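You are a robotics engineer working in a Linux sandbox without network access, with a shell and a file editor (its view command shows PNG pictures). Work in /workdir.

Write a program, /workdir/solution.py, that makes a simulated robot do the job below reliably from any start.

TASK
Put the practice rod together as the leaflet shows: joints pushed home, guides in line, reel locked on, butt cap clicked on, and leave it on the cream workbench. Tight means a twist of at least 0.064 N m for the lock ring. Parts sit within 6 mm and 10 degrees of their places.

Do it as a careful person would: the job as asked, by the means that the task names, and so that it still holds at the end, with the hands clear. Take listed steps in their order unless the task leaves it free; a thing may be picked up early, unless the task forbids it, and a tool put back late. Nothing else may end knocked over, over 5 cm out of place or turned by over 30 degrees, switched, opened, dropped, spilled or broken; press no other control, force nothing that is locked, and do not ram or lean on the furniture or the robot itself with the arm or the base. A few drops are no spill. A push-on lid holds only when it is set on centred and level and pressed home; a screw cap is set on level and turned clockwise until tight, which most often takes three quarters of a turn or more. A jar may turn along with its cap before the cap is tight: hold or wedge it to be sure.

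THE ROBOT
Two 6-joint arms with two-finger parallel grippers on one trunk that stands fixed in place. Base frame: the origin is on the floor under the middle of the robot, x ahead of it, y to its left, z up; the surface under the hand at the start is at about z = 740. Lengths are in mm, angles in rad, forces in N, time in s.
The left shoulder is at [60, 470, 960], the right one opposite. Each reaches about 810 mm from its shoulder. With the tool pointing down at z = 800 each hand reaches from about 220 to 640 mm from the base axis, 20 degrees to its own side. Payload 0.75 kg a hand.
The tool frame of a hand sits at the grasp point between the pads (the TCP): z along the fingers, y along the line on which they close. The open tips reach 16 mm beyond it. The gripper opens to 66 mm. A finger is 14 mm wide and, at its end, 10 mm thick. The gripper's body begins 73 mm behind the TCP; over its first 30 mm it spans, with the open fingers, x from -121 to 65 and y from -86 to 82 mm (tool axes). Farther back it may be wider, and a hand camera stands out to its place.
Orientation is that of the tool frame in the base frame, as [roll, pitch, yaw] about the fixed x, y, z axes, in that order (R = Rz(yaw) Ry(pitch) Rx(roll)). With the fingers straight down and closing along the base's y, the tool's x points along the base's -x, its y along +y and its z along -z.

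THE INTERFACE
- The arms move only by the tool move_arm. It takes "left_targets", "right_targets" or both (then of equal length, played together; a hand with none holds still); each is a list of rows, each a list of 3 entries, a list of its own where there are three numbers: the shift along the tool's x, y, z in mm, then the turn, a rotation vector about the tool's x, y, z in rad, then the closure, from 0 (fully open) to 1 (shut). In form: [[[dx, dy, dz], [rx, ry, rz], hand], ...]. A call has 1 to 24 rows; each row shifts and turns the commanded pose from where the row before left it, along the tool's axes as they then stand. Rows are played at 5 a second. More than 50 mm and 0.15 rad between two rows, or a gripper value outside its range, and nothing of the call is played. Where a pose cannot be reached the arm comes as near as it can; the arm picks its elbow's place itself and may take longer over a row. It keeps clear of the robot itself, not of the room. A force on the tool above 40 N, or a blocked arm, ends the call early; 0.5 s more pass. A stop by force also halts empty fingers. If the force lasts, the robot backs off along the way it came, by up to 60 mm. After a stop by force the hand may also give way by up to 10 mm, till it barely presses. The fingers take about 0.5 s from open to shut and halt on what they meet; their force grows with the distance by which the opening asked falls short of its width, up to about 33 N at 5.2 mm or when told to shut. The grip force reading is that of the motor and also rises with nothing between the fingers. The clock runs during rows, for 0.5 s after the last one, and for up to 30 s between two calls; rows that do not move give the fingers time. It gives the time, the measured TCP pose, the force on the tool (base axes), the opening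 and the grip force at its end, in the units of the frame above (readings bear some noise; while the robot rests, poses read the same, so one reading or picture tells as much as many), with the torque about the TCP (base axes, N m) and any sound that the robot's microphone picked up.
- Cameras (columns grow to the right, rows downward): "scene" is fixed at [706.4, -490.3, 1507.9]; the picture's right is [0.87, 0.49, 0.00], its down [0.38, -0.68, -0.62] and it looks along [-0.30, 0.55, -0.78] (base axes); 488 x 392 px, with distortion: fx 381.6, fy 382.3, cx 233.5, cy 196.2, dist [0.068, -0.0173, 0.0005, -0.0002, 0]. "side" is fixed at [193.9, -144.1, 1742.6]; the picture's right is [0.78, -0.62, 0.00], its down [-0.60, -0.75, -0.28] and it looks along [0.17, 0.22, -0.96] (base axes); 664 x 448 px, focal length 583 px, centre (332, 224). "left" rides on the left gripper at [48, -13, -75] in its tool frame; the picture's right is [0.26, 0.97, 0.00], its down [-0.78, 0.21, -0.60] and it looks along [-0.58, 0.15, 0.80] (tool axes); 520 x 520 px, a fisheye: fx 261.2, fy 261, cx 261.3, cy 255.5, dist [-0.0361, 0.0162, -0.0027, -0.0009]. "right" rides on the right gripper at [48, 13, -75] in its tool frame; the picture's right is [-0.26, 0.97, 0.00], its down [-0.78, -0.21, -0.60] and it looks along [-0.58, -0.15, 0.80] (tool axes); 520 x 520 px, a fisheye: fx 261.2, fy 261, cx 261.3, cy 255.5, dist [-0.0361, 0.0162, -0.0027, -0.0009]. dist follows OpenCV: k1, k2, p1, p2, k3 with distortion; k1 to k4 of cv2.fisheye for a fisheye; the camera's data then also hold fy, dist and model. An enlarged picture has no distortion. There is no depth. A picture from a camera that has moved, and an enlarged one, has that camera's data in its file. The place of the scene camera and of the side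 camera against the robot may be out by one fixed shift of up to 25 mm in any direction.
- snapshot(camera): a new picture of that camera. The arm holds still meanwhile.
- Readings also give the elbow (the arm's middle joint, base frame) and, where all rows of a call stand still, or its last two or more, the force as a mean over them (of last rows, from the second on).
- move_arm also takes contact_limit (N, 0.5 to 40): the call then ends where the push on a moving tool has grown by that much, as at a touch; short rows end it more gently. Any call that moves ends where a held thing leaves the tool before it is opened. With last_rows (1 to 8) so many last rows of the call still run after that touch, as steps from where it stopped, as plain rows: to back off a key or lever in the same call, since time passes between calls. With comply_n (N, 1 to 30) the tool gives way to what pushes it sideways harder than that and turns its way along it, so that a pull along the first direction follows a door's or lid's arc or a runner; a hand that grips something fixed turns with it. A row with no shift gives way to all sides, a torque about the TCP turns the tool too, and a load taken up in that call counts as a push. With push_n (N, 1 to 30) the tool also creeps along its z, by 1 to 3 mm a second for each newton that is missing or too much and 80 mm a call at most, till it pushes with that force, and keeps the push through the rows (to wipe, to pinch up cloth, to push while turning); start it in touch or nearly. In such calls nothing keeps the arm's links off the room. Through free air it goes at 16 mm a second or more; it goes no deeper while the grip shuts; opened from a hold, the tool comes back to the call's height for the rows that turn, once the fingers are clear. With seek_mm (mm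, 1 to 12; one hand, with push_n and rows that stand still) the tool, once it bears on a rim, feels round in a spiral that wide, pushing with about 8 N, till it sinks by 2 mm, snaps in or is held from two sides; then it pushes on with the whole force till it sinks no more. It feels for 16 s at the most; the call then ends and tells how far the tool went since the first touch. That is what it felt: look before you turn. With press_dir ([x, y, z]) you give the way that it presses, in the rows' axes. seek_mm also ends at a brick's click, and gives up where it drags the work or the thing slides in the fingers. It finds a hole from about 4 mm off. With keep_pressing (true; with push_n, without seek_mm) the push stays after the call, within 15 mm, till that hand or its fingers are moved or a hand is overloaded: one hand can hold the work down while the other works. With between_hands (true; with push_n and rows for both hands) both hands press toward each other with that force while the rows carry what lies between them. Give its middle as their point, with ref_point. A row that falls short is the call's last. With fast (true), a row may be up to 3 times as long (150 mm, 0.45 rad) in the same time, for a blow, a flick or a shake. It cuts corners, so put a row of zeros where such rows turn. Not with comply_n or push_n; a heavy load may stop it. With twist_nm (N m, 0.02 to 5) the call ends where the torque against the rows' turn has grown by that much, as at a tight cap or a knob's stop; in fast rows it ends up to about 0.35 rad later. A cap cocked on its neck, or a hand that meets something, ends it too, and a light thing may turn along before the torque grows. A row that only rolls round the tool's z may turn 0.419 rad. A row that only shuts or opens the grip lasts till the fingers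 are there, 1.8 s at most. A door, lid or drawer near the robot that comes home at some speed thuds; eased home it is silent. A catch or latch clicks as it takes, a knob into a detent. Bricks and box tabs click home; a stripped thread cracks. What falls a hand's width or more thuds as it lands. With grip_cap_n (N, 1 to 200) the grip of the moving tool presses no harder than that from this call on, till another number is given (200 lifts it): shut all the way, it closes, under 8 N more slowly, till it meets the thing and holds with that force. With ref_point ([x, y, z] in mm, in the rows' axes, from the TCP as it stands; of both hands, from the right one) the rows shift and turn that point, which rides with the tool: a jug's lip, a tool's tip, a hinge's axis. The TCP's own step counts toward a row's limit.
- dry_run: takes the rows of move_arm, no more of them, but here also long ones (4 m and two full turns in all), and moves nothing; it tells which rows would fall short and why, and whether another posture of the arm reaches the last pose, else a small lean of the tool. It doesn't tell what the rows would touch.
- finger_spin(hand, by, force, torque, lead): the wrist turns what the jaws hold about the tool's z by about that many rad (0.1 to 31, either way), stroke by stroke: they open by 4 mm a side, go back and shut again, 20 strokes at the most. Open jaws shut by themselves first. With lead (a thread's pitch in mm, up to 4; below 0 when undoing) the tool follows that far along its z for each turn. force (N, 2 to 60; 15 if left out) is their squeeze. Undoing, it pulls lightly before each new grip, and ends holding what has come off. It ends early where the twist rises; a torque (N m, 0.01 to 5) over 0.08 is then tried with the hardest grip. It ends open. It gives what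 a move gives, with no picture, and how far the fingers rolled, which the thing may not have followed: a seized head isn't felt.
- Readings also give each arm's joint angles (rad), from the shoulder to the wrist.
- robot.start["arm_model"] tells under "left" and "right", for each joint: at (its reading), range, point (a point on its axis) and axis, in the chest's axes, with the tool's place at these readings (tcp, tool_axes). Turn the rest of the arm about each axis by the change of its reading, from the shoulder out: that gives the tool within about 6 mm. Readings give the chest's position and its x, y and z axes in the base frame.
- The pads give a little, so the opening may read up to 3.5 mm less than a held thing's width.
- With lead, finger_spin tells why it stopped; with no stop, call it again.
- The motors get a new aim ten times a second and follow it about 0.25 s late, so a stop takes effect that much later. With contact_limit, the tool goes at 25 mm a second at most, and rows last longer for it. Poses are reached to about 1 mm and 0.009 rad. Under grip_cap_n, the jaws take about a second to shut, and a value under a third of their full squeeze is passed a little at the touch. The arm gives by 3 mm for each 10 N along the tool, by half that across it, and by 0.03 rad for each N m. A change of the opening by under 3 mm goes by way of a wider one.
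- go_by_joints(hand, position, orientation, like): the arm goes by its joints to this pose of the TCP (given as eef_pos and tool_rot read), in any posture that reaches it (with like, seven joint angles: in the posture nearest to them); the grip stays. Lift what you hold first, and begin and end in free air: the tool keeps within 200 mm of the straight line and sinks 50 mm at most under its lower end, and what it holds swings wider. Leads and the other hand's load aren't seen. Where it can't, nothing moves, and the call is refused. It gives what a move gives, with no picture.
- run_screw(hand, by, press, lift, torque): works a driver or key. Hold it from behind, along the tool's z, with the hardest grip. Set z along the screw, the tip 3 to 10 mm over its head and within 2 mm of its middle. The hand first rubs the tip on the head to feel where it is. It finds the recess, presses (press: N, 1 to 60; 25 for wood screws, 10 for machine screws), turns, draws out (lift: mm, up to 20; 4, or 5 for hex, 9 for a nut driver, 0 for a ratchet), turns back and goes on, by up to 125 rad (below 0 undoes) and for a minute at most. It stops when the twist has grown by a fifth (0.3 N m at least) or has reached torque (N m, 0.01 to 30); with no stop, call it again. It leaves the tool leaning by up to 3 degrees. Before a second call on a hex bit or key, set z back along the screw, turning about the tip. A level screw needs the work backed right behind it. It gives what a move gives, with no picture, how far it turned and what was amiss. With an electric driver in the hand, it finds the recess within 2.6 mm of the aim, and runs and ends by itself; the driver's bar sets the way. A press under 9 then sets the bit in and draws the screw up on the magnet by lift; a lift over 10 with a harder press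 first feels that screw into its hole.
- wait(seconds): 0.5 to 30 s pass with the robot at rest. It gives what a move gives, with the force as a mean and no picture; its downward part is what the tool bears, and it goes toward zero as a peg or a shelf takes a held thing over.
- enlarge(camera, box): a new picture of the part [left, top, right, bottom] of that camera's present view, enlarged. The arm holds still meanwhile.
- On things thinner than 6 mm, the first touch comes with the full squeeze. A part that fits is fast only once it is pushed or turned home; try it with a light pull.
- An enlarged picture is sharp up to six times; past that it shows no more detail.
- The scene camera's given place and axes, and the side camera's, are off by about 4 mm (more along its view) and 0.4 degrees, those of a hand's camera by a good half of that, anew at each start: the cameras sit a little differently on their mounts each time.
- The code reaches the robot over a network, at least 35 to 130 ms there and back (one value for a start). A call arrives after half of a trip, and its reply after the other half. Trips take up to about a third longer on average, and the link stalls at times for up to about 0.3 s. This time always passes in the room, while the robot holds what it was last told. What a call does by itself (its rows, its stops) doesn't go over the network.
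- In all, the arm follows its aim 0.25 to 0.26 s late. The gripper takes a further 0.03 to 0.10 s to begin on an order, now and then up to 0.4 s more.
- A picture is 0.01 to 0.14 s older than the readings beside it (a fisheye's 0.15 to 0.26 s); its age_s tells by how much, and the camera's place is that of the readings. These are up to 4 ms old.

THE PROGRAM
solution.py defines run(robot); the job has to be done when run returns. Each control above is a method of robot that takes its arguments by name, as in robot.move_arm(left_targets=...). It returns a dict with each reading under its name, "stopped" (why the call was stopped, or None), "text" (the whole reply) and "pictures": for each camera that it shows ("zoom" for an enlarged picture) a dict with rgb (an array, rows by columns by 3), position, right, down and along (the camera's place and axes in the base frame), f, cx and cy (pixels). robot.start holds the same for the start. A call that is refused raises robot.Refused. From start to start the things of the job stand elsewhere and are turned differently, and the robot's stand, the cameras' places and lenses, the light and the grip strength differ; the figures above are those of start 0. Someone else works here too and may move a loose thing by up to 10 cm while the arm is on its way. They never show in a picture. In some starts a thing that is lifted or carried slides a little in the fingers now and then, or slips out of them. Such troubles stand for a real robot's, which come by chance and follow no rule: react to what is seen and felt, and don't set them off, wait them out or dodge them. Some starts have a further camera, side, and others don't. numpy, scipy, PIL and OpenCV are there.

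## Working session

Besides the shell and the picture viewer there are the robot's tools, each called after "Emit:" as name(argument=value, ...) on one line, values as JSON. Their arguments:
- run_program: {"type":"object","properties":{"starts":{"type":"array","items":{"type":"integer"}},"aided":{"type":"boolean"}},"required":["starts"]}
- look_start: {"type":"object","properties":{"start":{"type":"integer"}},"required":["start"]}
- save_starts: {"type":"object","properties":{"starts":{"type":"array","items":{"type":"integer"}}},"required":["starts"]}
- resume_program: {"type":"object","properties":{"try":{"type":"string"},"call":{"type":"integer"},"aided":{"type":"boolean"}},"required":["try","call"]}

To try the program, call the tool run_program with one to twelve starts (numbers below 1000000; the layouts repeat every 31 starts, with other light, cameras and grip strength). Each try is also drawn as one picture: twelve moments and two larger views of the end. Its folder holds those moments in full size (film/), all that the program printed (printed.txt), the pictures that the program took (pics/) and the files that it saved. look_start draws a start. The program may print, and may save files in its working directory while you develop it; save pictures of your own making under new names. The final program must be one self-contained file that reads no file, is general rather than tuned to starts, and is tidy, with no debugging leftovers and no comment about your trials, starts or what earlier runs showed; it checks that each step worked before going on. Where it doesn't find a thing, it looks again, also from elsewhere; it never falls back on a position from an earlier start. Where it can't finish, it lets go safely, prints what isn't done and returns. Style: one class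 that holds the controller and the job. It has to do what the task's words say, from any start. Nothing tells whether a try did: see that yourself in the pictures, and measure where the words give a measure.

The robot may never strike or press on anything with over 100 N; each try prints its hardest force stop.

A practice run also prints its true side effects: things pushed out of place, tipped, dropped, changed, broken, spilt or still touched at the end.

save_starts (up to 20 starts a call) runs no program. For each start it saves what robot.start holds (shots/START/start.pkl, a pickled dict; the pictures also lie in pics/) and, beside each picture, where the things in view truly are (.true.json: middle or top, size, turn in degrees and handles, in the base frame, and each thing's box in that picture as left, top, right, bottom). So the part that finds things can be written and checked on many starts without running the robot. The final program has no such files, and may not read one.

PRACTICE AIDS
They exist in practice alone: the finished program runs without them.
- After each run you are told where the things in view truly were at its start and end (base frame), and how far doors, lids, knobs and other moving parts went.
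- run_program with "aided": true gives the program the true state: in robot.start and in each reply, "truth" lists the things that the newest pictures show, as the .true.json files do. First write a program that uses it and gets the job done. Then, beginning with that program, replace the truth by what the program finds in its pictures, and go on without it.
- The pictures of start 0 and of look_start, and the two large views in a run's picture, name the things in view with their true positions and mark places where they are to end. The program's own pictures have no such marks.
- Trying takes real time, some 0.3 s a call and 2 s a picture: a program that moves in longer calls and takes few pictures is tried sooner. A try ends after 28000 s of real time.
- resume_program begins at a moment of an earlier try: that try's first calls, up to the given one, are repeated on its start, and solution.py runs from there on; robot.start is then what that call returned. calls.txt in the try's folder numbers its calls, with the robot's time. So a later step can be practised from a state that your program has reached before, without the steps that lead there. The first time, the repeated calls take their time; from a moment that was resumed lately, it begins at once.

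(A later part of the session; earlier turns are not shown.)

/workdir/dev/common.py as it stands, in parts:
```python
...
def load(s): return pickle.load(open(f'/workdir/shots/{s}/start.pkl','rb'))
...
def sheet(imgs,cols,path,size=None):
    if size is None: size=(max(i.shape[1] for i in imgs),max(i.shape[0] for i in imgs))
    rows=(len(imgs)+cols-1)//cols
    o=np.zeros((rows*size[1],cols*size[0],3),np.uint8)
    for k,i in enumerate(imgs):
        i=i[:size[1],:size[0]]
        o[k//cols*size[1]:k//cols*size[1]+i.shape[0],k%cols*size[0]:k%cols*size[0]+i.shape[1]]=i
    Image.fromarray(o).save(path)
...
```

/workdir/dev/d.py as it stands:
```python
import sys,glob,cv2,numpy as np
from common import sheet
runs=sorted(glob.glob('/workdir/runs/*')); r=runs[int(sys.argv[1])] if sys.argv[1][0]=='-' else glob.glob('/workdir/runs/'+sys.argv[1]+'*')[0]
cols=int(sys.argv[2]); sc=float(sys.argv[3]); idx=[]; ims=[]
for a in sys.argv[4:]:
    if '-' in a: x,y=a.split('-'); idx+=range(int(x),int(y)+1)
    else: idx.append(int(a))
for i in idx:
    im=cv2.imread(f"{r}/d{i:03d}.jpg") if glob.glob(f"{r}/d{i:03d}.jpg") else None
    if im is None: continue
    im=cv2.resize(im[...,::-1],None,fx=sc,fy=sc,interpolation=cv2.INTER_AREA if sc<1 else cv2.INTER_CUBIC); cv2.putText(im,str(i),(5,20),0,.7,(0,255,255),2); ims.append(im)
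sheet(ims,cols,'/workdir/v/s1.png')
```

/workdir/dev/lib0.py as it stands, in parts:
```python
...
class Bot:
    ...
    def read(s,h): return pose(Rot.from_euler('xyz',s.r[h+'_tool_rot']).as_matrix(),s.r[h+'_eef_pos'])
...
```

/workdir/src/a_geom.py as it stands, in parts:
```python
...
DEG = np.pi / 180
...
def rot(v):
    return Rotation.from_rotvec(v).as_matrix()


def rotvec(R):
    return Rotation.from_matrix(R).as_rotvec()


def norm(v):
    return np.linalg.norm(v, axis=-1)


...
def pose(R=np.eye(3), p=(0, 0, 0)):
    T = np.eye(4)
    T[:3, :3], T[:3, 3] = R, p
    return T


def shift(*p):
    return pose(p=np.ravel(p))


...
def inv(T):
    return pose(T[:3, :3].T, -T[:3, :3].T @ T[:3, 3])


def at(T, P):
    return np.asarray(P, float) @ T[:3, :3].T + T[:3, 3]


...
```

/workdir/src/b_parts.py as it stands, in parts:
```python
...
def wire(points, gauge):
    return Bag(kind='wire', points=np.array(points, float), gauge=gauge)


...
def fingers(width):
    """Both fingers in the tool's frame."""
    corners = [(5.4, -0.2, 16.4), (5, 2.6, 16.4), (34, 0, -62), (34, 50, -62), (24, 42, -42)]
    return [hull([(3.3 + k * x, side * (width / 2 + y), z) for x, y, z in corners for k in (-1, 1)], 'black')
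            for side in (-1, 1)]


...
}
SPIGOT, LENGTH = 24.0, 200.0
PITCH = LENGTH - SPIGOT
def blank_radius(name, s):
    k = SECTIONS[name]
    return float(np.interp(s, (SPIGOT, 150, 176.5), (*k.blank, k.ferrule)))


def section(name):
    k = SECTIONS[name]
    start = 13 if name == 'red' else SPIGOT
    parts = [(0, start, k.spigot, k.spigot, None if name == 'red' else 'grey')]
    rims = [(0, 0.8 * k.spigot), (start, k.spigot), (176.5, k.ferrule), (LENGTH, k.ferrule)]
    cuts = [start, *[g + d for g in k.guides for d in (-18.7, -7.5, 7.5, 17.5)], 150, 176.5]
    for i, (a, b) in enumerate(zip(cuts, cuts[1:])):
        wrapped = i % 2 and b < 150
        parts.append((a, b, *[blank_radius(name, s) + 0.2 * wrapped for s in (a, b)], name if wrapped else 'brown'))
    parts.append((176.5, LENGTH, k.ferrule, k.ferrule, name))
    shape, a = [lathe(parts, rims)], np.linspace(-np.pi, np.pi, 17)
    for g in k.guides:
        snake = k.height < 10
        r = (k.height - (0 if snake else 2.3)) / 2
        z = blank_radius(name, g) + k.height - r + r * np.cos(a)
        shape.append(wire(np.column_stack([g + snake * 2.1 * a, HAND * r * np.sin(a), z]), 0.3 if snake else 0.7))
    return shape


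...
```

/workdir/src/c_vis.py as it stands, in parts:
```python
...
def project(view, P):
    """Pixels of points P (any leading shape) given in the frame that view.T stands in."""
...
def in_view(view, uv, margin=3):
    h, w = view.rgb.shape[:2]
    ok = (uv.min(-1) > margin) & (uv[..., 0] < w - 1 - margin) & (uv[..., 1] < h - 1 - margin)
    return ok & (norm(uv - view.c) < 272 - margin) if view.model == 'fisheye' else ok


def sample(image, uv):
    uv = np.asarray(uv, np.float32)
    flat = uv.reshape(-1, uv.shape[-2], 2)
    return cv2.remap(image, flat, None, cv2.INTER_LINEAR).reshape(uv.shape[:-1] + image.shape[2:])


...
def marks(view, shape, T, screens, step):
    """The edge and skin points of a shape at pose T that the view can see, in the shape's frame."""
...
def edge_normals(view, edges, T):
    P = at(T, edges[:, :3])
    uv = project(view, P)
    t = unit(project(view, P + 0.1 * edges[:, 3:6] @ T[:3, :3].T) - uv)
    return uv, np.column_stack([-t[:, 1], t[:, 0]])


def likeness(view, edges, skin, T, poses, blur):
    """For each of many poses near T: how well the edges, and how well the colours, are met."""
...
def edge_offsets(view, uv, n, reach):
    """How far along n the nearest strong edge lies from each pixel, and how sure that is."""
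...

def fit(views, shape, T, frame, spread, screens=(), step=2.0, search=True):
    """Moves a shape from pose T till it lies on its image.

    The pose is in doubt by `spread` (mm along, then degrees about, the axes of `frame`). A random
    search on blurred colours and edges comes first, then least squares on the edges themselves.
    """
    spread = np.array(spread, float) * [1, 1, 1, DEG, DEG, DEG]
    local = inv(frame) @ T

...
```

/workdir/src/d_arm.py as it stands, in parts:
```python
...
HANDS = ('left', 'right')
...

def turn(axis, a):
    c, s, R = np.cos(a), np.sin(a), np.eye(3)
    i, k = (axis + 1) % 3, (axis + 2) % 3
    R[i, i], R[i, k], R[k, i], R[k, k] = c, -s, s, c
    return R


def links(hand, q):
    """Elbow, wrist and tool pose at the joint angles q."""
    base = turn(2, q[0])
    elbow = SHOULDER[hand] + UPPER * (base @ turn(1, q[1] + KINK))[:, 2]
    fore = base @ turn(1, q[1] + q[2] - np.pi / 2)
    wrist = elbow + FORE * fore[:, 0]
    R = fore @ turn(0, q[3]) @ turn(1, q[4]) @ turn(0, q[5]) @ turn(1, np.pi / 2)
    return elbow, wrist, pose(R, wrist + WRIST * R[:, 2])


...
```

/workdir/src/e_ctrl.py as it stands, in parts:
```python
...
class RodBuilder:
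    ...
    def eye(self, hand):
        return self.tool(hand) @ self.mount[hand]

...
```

```bash
cd /workdir; R=$(ls -d runs/* | tail -1); cut -c1-170 $R/log.txt; grep -i "sound\|click" $R/texts.txt | cut -c1-300; cd dev; python3 d.py -1 5 0.6 1-13
```

```text
 212.5  start left p [398.77  24.91 962.39] lag [ -5.49  14.55 -16.63 -20.32   4.77  -6.34] F [-10.5, 16.6, -2.0] w 3.00 32.70  
 212.5  start right p [399.13 -84.62 956.98] lag [ 7.11  2.91 -4.26 -8.49 -1.04 -5.12] F [1.5, -3.1, -2.5] w 3.60 32.00  
 212.5 [1]    fk along 178.48 [-0.34, -0.15, -0.08] [-0.04, 0.14, 0.31]
 213.8  more 4 left p [400.04  24.79 961.4 ] lag [ -9.1    9.02  -9.42 -19.54  -4.53  -1.8 ] F [-12.0, 19.7, -3.6] w 3.00 31.90  
 213.8  more 4 right p [400.65 -85.1  954.  ] lag [ 15.01  17.34 -12.93 -21.3    2.55   1.39] F [-2.9, -17.5, 1.0] w 3.60 32.30  
 213.8 [2]    fk along 178.87 [-0.31, -0.09, 0.0] [0.03, -0.09, 0.17]
 215.1  more 8 left p [401.84  26.69 960.21] lag [-13.71   9.51 -12.25 -24.76  -7.8   -4.26] F [-12.6, 24.2, -3.0] w 3.00 32.20  
 215.1  more 8 right p [402.37 -82.81 952.99] lag [ 19.1   15.53 -12.49 -24.33   3.18  -2.9 ] F [-4.5, -20.6, 1.4] w 3.60 31.70  
 215.1 [3]    fk along 178.51 [-0.33, -0.08, -0.06] [0.02, -0.05, 0.25]
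 216.4  more 12 left p [403.1   27.68 959.54] lag [-17.31  11.02 -16.13 -26.98  -8.05  -6.72] F [-12.9, 24.6, -2.7] w 3.00 32.00  
 216.4  more 12 right p [404.24 -81.46 951.7 ] lag [ 24.12  14.78 -14.17 -28.41   3.79  -5.25] F [-3.8, -23.6, 1.3] w 3.60 31.50  
 216.4 [4]    fk along 178.14 [-0.35, -0.09, -0.07] [0.02, 0.03, 0.28]
 217.7  more 16 left p [405.52  29.36 958.87] lag [-22.91  12.55 -20.05 -30.2   -7.27  -9.17] F [-13.6, 27.1, -3.7] w 3.00 31.90  
 217.7  more 16 right p [406.03 -80.3  951.06] lag [ 28.06  14.09 -14.98 -34.52   8.36  -1.67] F [-3.8, -25.8, 1.6] w 3.60 32.20  
 217.7 [5]    fk along 178.70 [-0.34, -0.04, -0.09] [0.06, 0.08, 0.34]
 219.1  more 20 left p [407.56  30.22 958.44] lag [-27.51  11.1  -18.01 -32.43 -11.47 -11.63] F [-13.7, 29.2, -2.5] w 3.00 32.00  
 219.1  more 20 right p [408.35 -79.58 949.99] lag [ 33.92  13.45 -16.92 -38.68  10.9   -1.17] F [-3.9, -27.2, 2.3] w 3.60 31.90  
 219.1 [6]    fk along 178.83 [-0.35, -0.02, -0.13] [0.04, 0.05, 0.29]
 221.4  relax left p [396.25  28.73 960.59] lag [  5.37 -33.89  12.12 -11.95  -7.62   9.29] F [12.8, -12.6, 1.5] w 3.20 32.20  
 221.4  relax right p [397.1  -80.75 954.69] lag [  5.57 -23.01  10.13  -6.18   5.88   0.07] F [5.5, 9.0, -6.3] w 3.30 31.50  
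 221.4 [7]    fk along 178.42 [0.24, 0.17, -0.17] [0.0, -0.14, -0.32]
 221.4  CKPT home 130
 222.7  twist 8 left p [396.79  29.5  961.47] lag [  4.75   6.7  -11.02  -9.86   4.89  -9.31] F [-14.8, 12.0, -4.1] w 3.20 31.90  
 222.7  twist 8 right p [395.99 -80.04 956.89] lag [  3.57 -17.01   8.13  -4.18   3.88  -1.93] F [4.3, 6.6, -5.3] w 3.30 31.70  
 222.7 [8]    fk along 178.46 [-0.1, -0.31, 0.01] [-0.03, -0.13, -0.14]
 224.0  twist 16 left p [397.42  29.02 962.85] lag [  6.94   5.42  -3.97 -13.52  -0.99 -10.56] F [-17.4, 14.2, -4.7] w 3.00 32.20  
 224.0  twist 16 right p [396.57 -81.18 956.74] lag [  5.57 -16.01   6.13  -4.18   3.88  -1.93] F [4.5, 7.0, -5.0] w 3.30 31.70  
 224.0 [9]    fk along 179.15 [0.0, -0.32, -0.09] [-0.04, -0.04, -0.07]
 225.5  twist 0 left p [395.95  28.97 961.59] lag [ -0.19 -31.89  12.12  -7.14  -9.62   2.29] F [12.7, -11.1, 2.3] w 3.00 31.90  
 225.5  twist 0 right p [395.6  -80.78 955.91] lag [  3.57 -16.01   5.13  -6.18   1.88   4.07] F [3.5, 5.3, -5.4] w 3.70 31.70  
 225.5 [10]    fk along 178.69 [0.07, 0.33, -0.12] [-0.05, -0.13, -0.09]
 226.8  pull 6 left p [392.38  31.01 961.95] lag [ 13.75 -31.51   8.76  -7.61  -0.04   8.67] F [11.6, -16.7, 1.2] w 3.00 31.90  
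 226.8  pull 6 right p [392.78 -78.92 957.79] lag [ -4.26 -17.29   9.92   5.57   0.73   3.32] F [4.7, 14.5, -6.1] w 3.70 32.00  
 226.8 [11]    fk along 178.84 [0.29, 0.14, -0.04] [-0.05, -0.18, -0.29]
 228.2  pull 12 left p [394.03  38.76 961.86] lag [ 10.28 -33.51  12.85 -11.47  -6.85   6.1 ] F [12.0, -12.1, 1.4] w 3.00 31.80  
 228.2  pull 12 right p [393.86 -84.78 956.29] lag [ -1.16 -17.54   7.61   0.28   0.57  -2.48] F [4.7, 10.3, -6.4] w 3.70 31.40  
 228.2 [12]    fk along 192.47 [0.04, 0.09, -0.04] [0.04, 0.01, -0.04]
 229.5  pull 18 left p [396.69  46.65 962.22] lag [  4.96 -33.13  13.14 -13.32  -6.17   5.58] F [12.2, -11.1, 0.9] w 3.00 32.00  
 229.5  pull 18 right p [393.32 -87.63 955.41] lag [ -3.13 -19.74   9.21  -2.05   0.41  -1.33] F [3.4, 8.7, -5.7] w 3.70 31.90  
 229.5 [13]    fk along 203.18 [0.23, 0.15, -0.11] [-0.03, 0.03, -0.05]
```

View /workdir/v/s1.png

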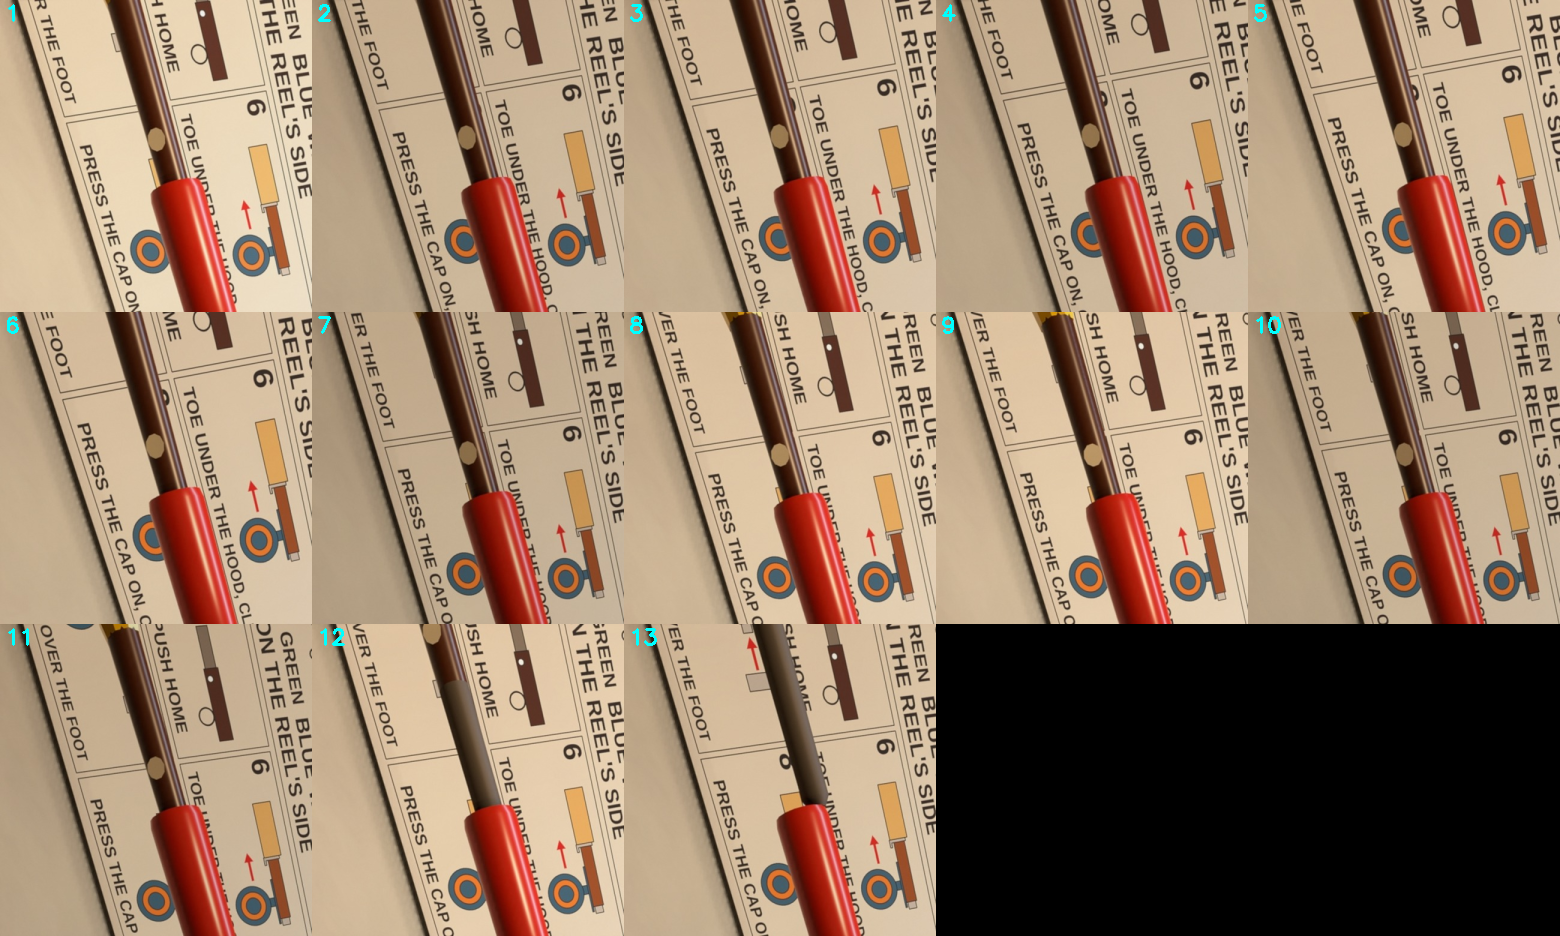

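```bash
cd /workdir
cd dev; cat > t10.py <<'E'
from V import *
ims=[]
def g(r,i): return pickle.load(open(f'/workdir/runs/{r}/d{i:03d}.pkl','rb'))
d=g('019_start5',7); ims.append(cv2.resize(d['rgb'][150:350,170:370],None,fx=2.5,fy=2.5,interpolation=cv2.INTER_CUBIC))
d=g('014_start0',15); ims.append(cv2.resize(d['rgb'][60:260,100:300],None,fx=2.5,fy=2.5,interpolation=cv2.INTER_CUBIC)); ims.append(cv2.resize(d['rgb'][320:520,230:430],None,fx=2.5,fy=2.5,interpolation=cv2.INTER_CUBIC))
d=g('014_start0',2); ims.append(cv2.resize(d['rgb'][320:420,140:240],None,fx=5,fy=5,interpolation=cv2.INTER_CUBIC))
d=g('014_start0',14); ims.append(cv2.resize(d['rgb'][100:200,210:310],None,fx=5,fy=5,interpolation=cv2.INTER_CUBIC))
d=g('017_start5',6); ims.append(cv2.resize(d['rgb'][0:200,130:330],None,fx=2.5,fy=2.5,interpolation=cv2.INTER_CUBIC))
sheet([(255*(i/255)**.6).astype(np.uint8) for i in ims],3,'/workdir/v/s1.png')
E
python3 t10.py
```

```text
(no output)
```

View /workdir/v/s1.png

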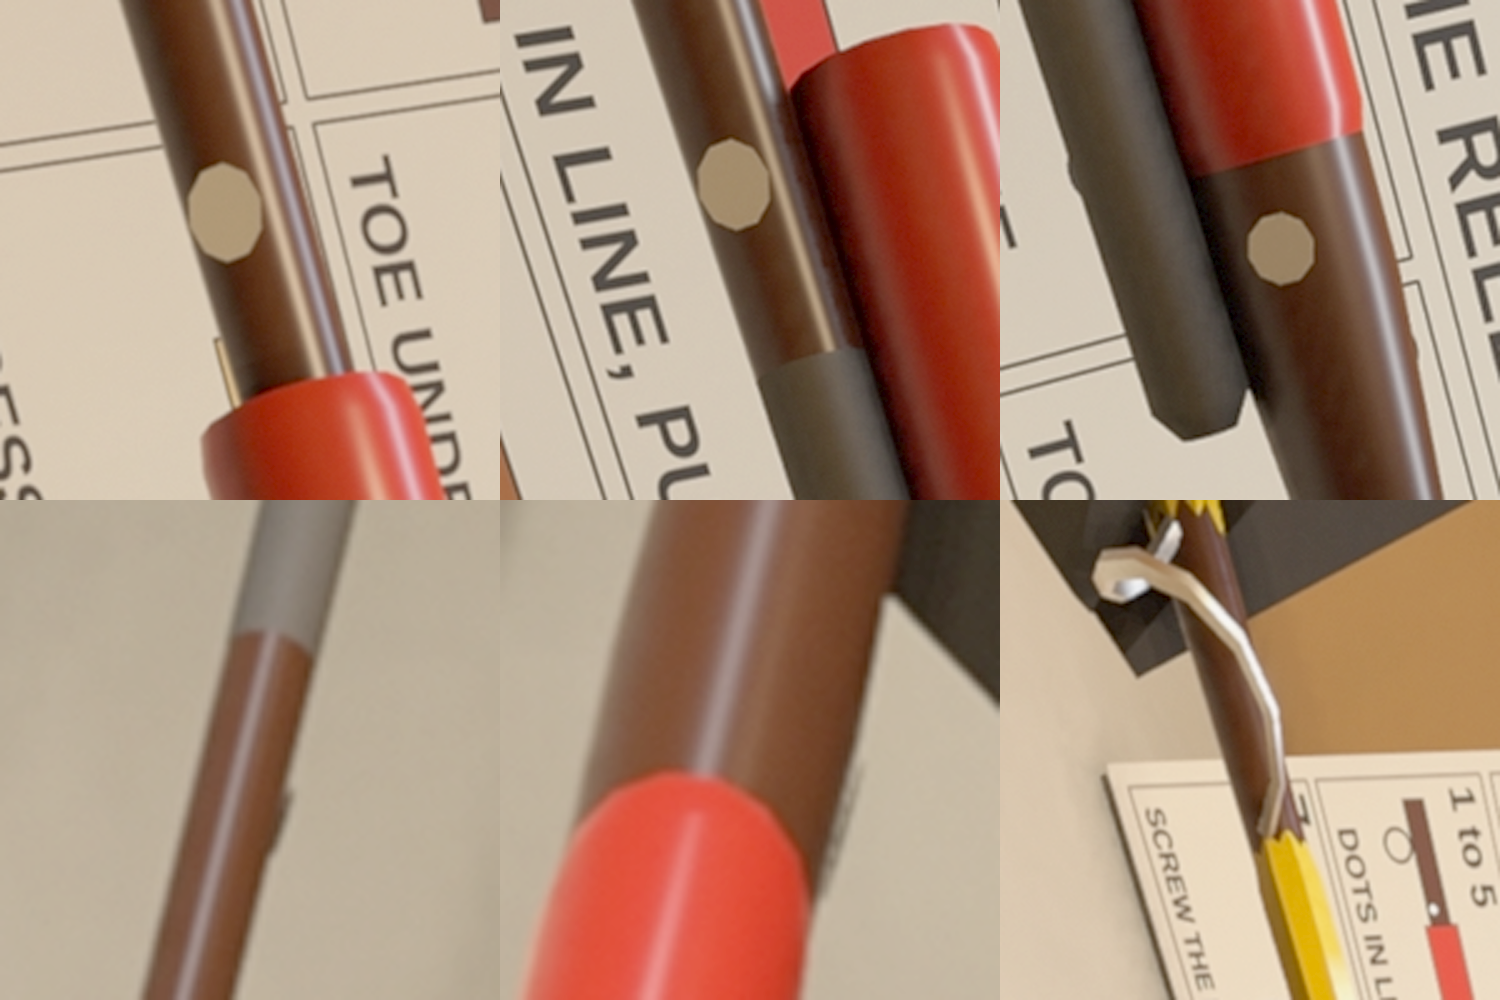

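```bash
cd /workdir; python3 - <<'E'
s=open('/workdir/src/c_vis.py').read()
i=s.index('def fit(')
s=s[:i]+'''def nudger(frame, spread):
    """Makes motions from rows of six numbers, in units of `spread`: mm along, then degrees about, a frame's axes."""
    spread = np.array(spread, float) * [1, 1, 1, DEG, DEG, DEG]

    def motions(z):
        M = np.tile(np.eye(4), (len(z), 1, 1))
        M[:, :3, :3], M[:, :3, 3] = rot(z[:, 3:] * spread[3:]), z[:, :3] * spread[:3]
        return frame @ M @ inv(frame)

    return motions


def hunt(sightings, screens, step):
    """A random search on blurred colours and edges. A sighting is (view, shape, poses from six numbers)."""
    z, root, dice = np.zeros(6), np.eye(6), np.random.default_rng(0)
    for turn in range(12):
        trials = np.vstack([z, z + dice.standard_normal((800 if turn < 2 else 250, 6)) @ root.T])
        score = -0.002 * (trials ** 2).sum(1)
        if turn % 3 == 0:
            seen = [marks(view, shape, poses(z[None])[0], screens, 2 * step) for view, shape, poses in sightings]
        for (view, _, poses), (edges, skin) in zip(sightings, seen):
            if len(edges):
                M = poses(trials)
                P = edges[::4, :3] @ M[:60, :3, :3].transpose(0, 2, 1) + M[:60, None, :3, 3]
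                blur = int(2 ** np.clip(np.round(np.log2(0.3 * np.sqrt(project(view, P).var(0).mean()) + 1e-3)), 0, 4))
                lines, colour = likeness(view, edges, skin, M[0], M, blur)
                score += (np.sqrt(blur) * lines + colour) / len(sightings)
        best = trials[np.argsort(-score)[:20]]
        z = best.mean(0)
        root = np.linalg.cholesky(0.8 * np.cov(best.T) + 0.2 * root @ root.T + 1e-9 * np.eye(6))
    return z


def polish(sightings, z, screens, step, slacks=(1.2, 1.0, 0.8, 0.6, 0.5, 0.4, 0.4)):
    """Least squares on the edges. Gives the numbers found and, for each sighting, how well it is met."""
    for turn, slack in enumerate(slacks):
        H, g, results = np.eye(len(z)), -z, []
        nearby = [poses(z + np.vstack([0 * z, 1e-3 * H])) for _, _, poses in sightings]
        if turn % 3 == 0:
            seen = [marks(view, shape, M[0], screens, step) for (view, shape, _), M in zip(sightings, nearby)]
        for (view, _, _), M, (edges, skin) in zip(sightings, nearby, seen):
            results.append(Bag(T=M[0], edges=0.0, colour=0.0, count=edges[:, 6].sum()))
            if not len(edges):
                continue
            uv, n = edge_normals(view, edges, M[0])
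            scale = view.f[0] / norm(at(M[0], edges[:, :3]) - view.T[:3, 3]).mean()
            reach = slack * max(2.5, scale)
            d, sure = edge_offsets(view, uv, n, reach)
            J = ((project(view, edges[:, :3] @ M[1:, :3, :3].transpose(0, 2, 1) + M[1:, None, :3, 3]) - uv) * n).sum(2).T
            w = edges[:, 6] * sure / (1 + (d / (0.5 * reach)) ** 2) / max(0.7, 0.25 * scale) ** 2
            H, g = H + 1e6 * J.T @ (J * w[:, None]), g + 1e3 * J.T @ (w * d)
            results[-1].edges = (edges[:, 6] * sure * (abs(d) < 1.2 * reach)).sum() / results[-1].count
            if turn == len(slacks) - 1:
                results[-1].colour = likeness(view, edges, skin, M[0], M[:1], 1)[1, 0]
        z = z + np.linalg.solve(H, g)
    return z, results


def fit(view, shape, T, frame, spread, screens=(), step=2.0):
    """Moves a shape from pose T, which is in doubt by `spread` in `frame`, till it lies on its image."""
    motions = nudger(frame, spread)
    sightings = [(view, shape, lambda z: motions(z) @ T)]
    return polish(sightings, hunt(sightings, screens, step), screens, step)[1][0]


def find_dot(view, T, s, r, reach):
    """The roll by which a rod part at T has to turn for its dot at s to lie on the dot in the picture."""
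    facing = at(inv(T), view.T[:3, 3])
    rolls = np.arange(-reach, reach + 1, 2) * DEG
    rolls = rolls[np.cos(rolls - np.arctan2(-facing[1], facing[2])) > 0.3]
    if not len(rolls):
        return None
    trials = np.array([T @ shift(s + d, 0, 0) @ pose(turn(0, a)) for a in rolls for d in np.arange(-2, 2.1, 0.4)])
    a = np.linspace(0, 2 * np.pi, 13)
    rim = np.column_stack([DOT * np.cos(a), DOT * np.sin(a), np.full(len(a), r + 0.15)])
    P = np.vstack([rim[:-1] * [0.65, 0.65, 1], [(x, y, r) for x in (-1.7 * DOT, 1.7 * DOT) for y in (-0.5, 0, 0.5)]])
    uv = project(view, P @ trials[:, :3, :3].transpose(0, 2, 1) + trials[:, None, :3, 3])
    light = np.log(sample(view.rgb, uv)[..., 1] + 8)
    contrast = np.sort(light[:, :12])[:, :3].mean(1) - np.maximum(light[:, 12:15].mean(1), light[:, 15:].mean(1))
    M = trials[(contrast * in_view(view, uv).all(1)).argmax()]
    motions = nudger(M, (0.5, 0.01, 0.01, 8, 0.01, 0.01))
    found = polish([(view, [wire(rim, 0)], lambda z: motions(z) @ M)], np.zeros(6), (), 1, (0.4, 0.3, 0.25, 0.2))[1][0]
    log('   dot', contrast.max(), found.edges, rotvec((inv(T) @ found.T)[:3, :3])[0] / DEG, (inv(T) @ found.T)[0, 3])
    return rotvec((inv(T) @ found.T)[:3, :3])[0] if contrast.max() > 0.25 and found.edges > 0.5 else None
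'''
open('/workdir/src/c_vis.py','w').write(s)
s=open('/workdir/src/b_parts.py').read()
s=s.replace("SPIGOT, LENGTH = 24.0, 200.0","SPIGOT, LENGTH, DOT = 24.0, 200.0, 1.1")
s=s.replace("""    parts = [(0, start, k.spigot, k.spigot, None if name == 'red' else 'grey')]
    rims = [(0, 0.8 * k.spigot), (start""","""    parts = [(0, 1.3, k.spigot - 0.8, k.spigot, None), (1.3, start, k.spigot, k.spigot, None if name == 'red' else 'grey')]
    rims = [(0, k.spigot - 0.8), (start""")
open('/workdir/src/b_parts.py','w').write(s)
# move turn() to geometry
s=open('/workdir/src/d_arm.py').read()
i=s.index('def turn('); j=s.index('def links(')
t=s[i:j]; open('/workdir/src/d_arm.py','w').write(s[:i]+s[j:])
s=open('/workdir/src/a_geom.py').read()
open('/workdir/src/a_geom.py','w').write(s.replace('def rotvec(',t+'def rotvec('))
E
cd dev; cat > t11.py <<'E'
from V import *
def log(*a): print(*a)
import V; V.log=log
def g(r,i):
    d=pickle.load(open(f'/workdir/runs/{r}/d{i:03d}.pkl','rb')); d['v']=Bag(rgb=d['rgb'].astype(np.float32),T=d['T'],model=d['model'],dist=d['dist'],f=d['f'],c=d['c'],maps={}); return d
for r,ii in (('014_start0',(1,3,5,7,9,11,13)),('017_start5',(1,)),('013_start5',(27,))):
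  for i in ii:
    d=g(r,i); v=d['v']; sc=[(d['tools'][h],fingers(d['width'][h])) for h in HANDS]
    t=time.time()
    A=fit(v,section('red'),d['fitT'],d['fitT']@shift(185,0,0),(1.5,1.5,1.5,.1,1.5,1.5),sc,1)
    t1=time.time()
    B=fit(v,section('yellow'),d['more'][0],d['more'][0]@shift(15,0,0),(1.5,1.5,1.5,.1,1.5,1.5),sc,1)
    t2=time.time()
    a=find_dot(v,A.T,172,blank_radius('red',172),40); b=find_dot(v,B.T,29,blank_radius('yellow',29),40)
    if a is not None and b is not None: print(r,i,'%.2f %.2f'%(A.edges,B.edges),'rel roll',rotvec((inv(A.T@pose(turn(0,a)))@B.T@pose(turn(0,b)))[:3,:3])[0]/DEG,'t %.2f %.2f'%(t1-t,time.time()-t2))
E
python3 t11.py
```

```text
   dot 1.4315467 1.0 5.181963812575428 173.5754757647542
   dot 1.3982222 0.8333333333333334 -1.025982096605319 28.77645031806098
014_start0 1 0.95 0.93 rel roll -5.661177876545144 t 0.16 0.03
   dot 1.4138958 1.0 6.2188639630982925 173.58584072198394
   dot 1.4382913 0.9166666666666666 -0.814432489709986 28.94469549538046
014_start0 3 0.92 0.96 rel roll -6.397254541298858 t 0.14 0.03
   dot 1.4185681 1.0 5.3657155279806155 173.5222974602553
   dot 1.4435327 0.5372740216553211 -1.0258740484407733 28.90742976703631
014_start0 5 0.99 0.91 rel roll -5.8428847376876885 t 0.15 0.03
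   dot 1.4976926 1.0 6.63201795464919 173.4255694848062
   dot 1.4257569 0.5057792520771424 -0.9213927118789792 28.99554635582718
014_start0 7 0.98 0.96 rel roll -6.823527118269107 t 0.15 0.03
   dot 1.5015757 1.0 5.933475103850243 173.4926817374885
   dot 1.4144967 0.7392817214131355 1.4726995051095333 28.857508223030795
014_start0 9 0.94 0.99 rel roll -3.640748855771997 t 0.17 0.03
   dot 1.5662467 0.9166666666666666 4.529993215147416 173.33147377792284
   dot 1.4347034 0.9464639698465666 1.4015043641525857 29.007533704378172
014_start0 11 0.98 0.97 rel roll -2.224661410930518 t 0.17 0.03
   dot 1.5690377 0.869174100458622 4.188487492634914 173.3468709156571
   dot 1.3767884 1.0 -0.5019423226102407 28.99837866285978
014_start0 13 0.94 0.96 rel roll -3.733000515206023 t 0.17 0.03
   dot 1.457387 0.8333333333333334 4.3964530440559795 173.562845556126
   dot 1.4759123 0.8912427723407745 1.87247436919323 28.930000338549426
017_start5 1 0.98 0.97 rel roll -2.524679195236586 t 0.15 0.03
   dot 1.4373138 0.6666666666666666 6.517806159034943 172.38780703653563
   dot 1.3966858 0.75 2.165323884081146 28.81208792632274
013_start5 27 0.94 0.98 rel roll -4.57694593705427 t 0.15 0.03
```

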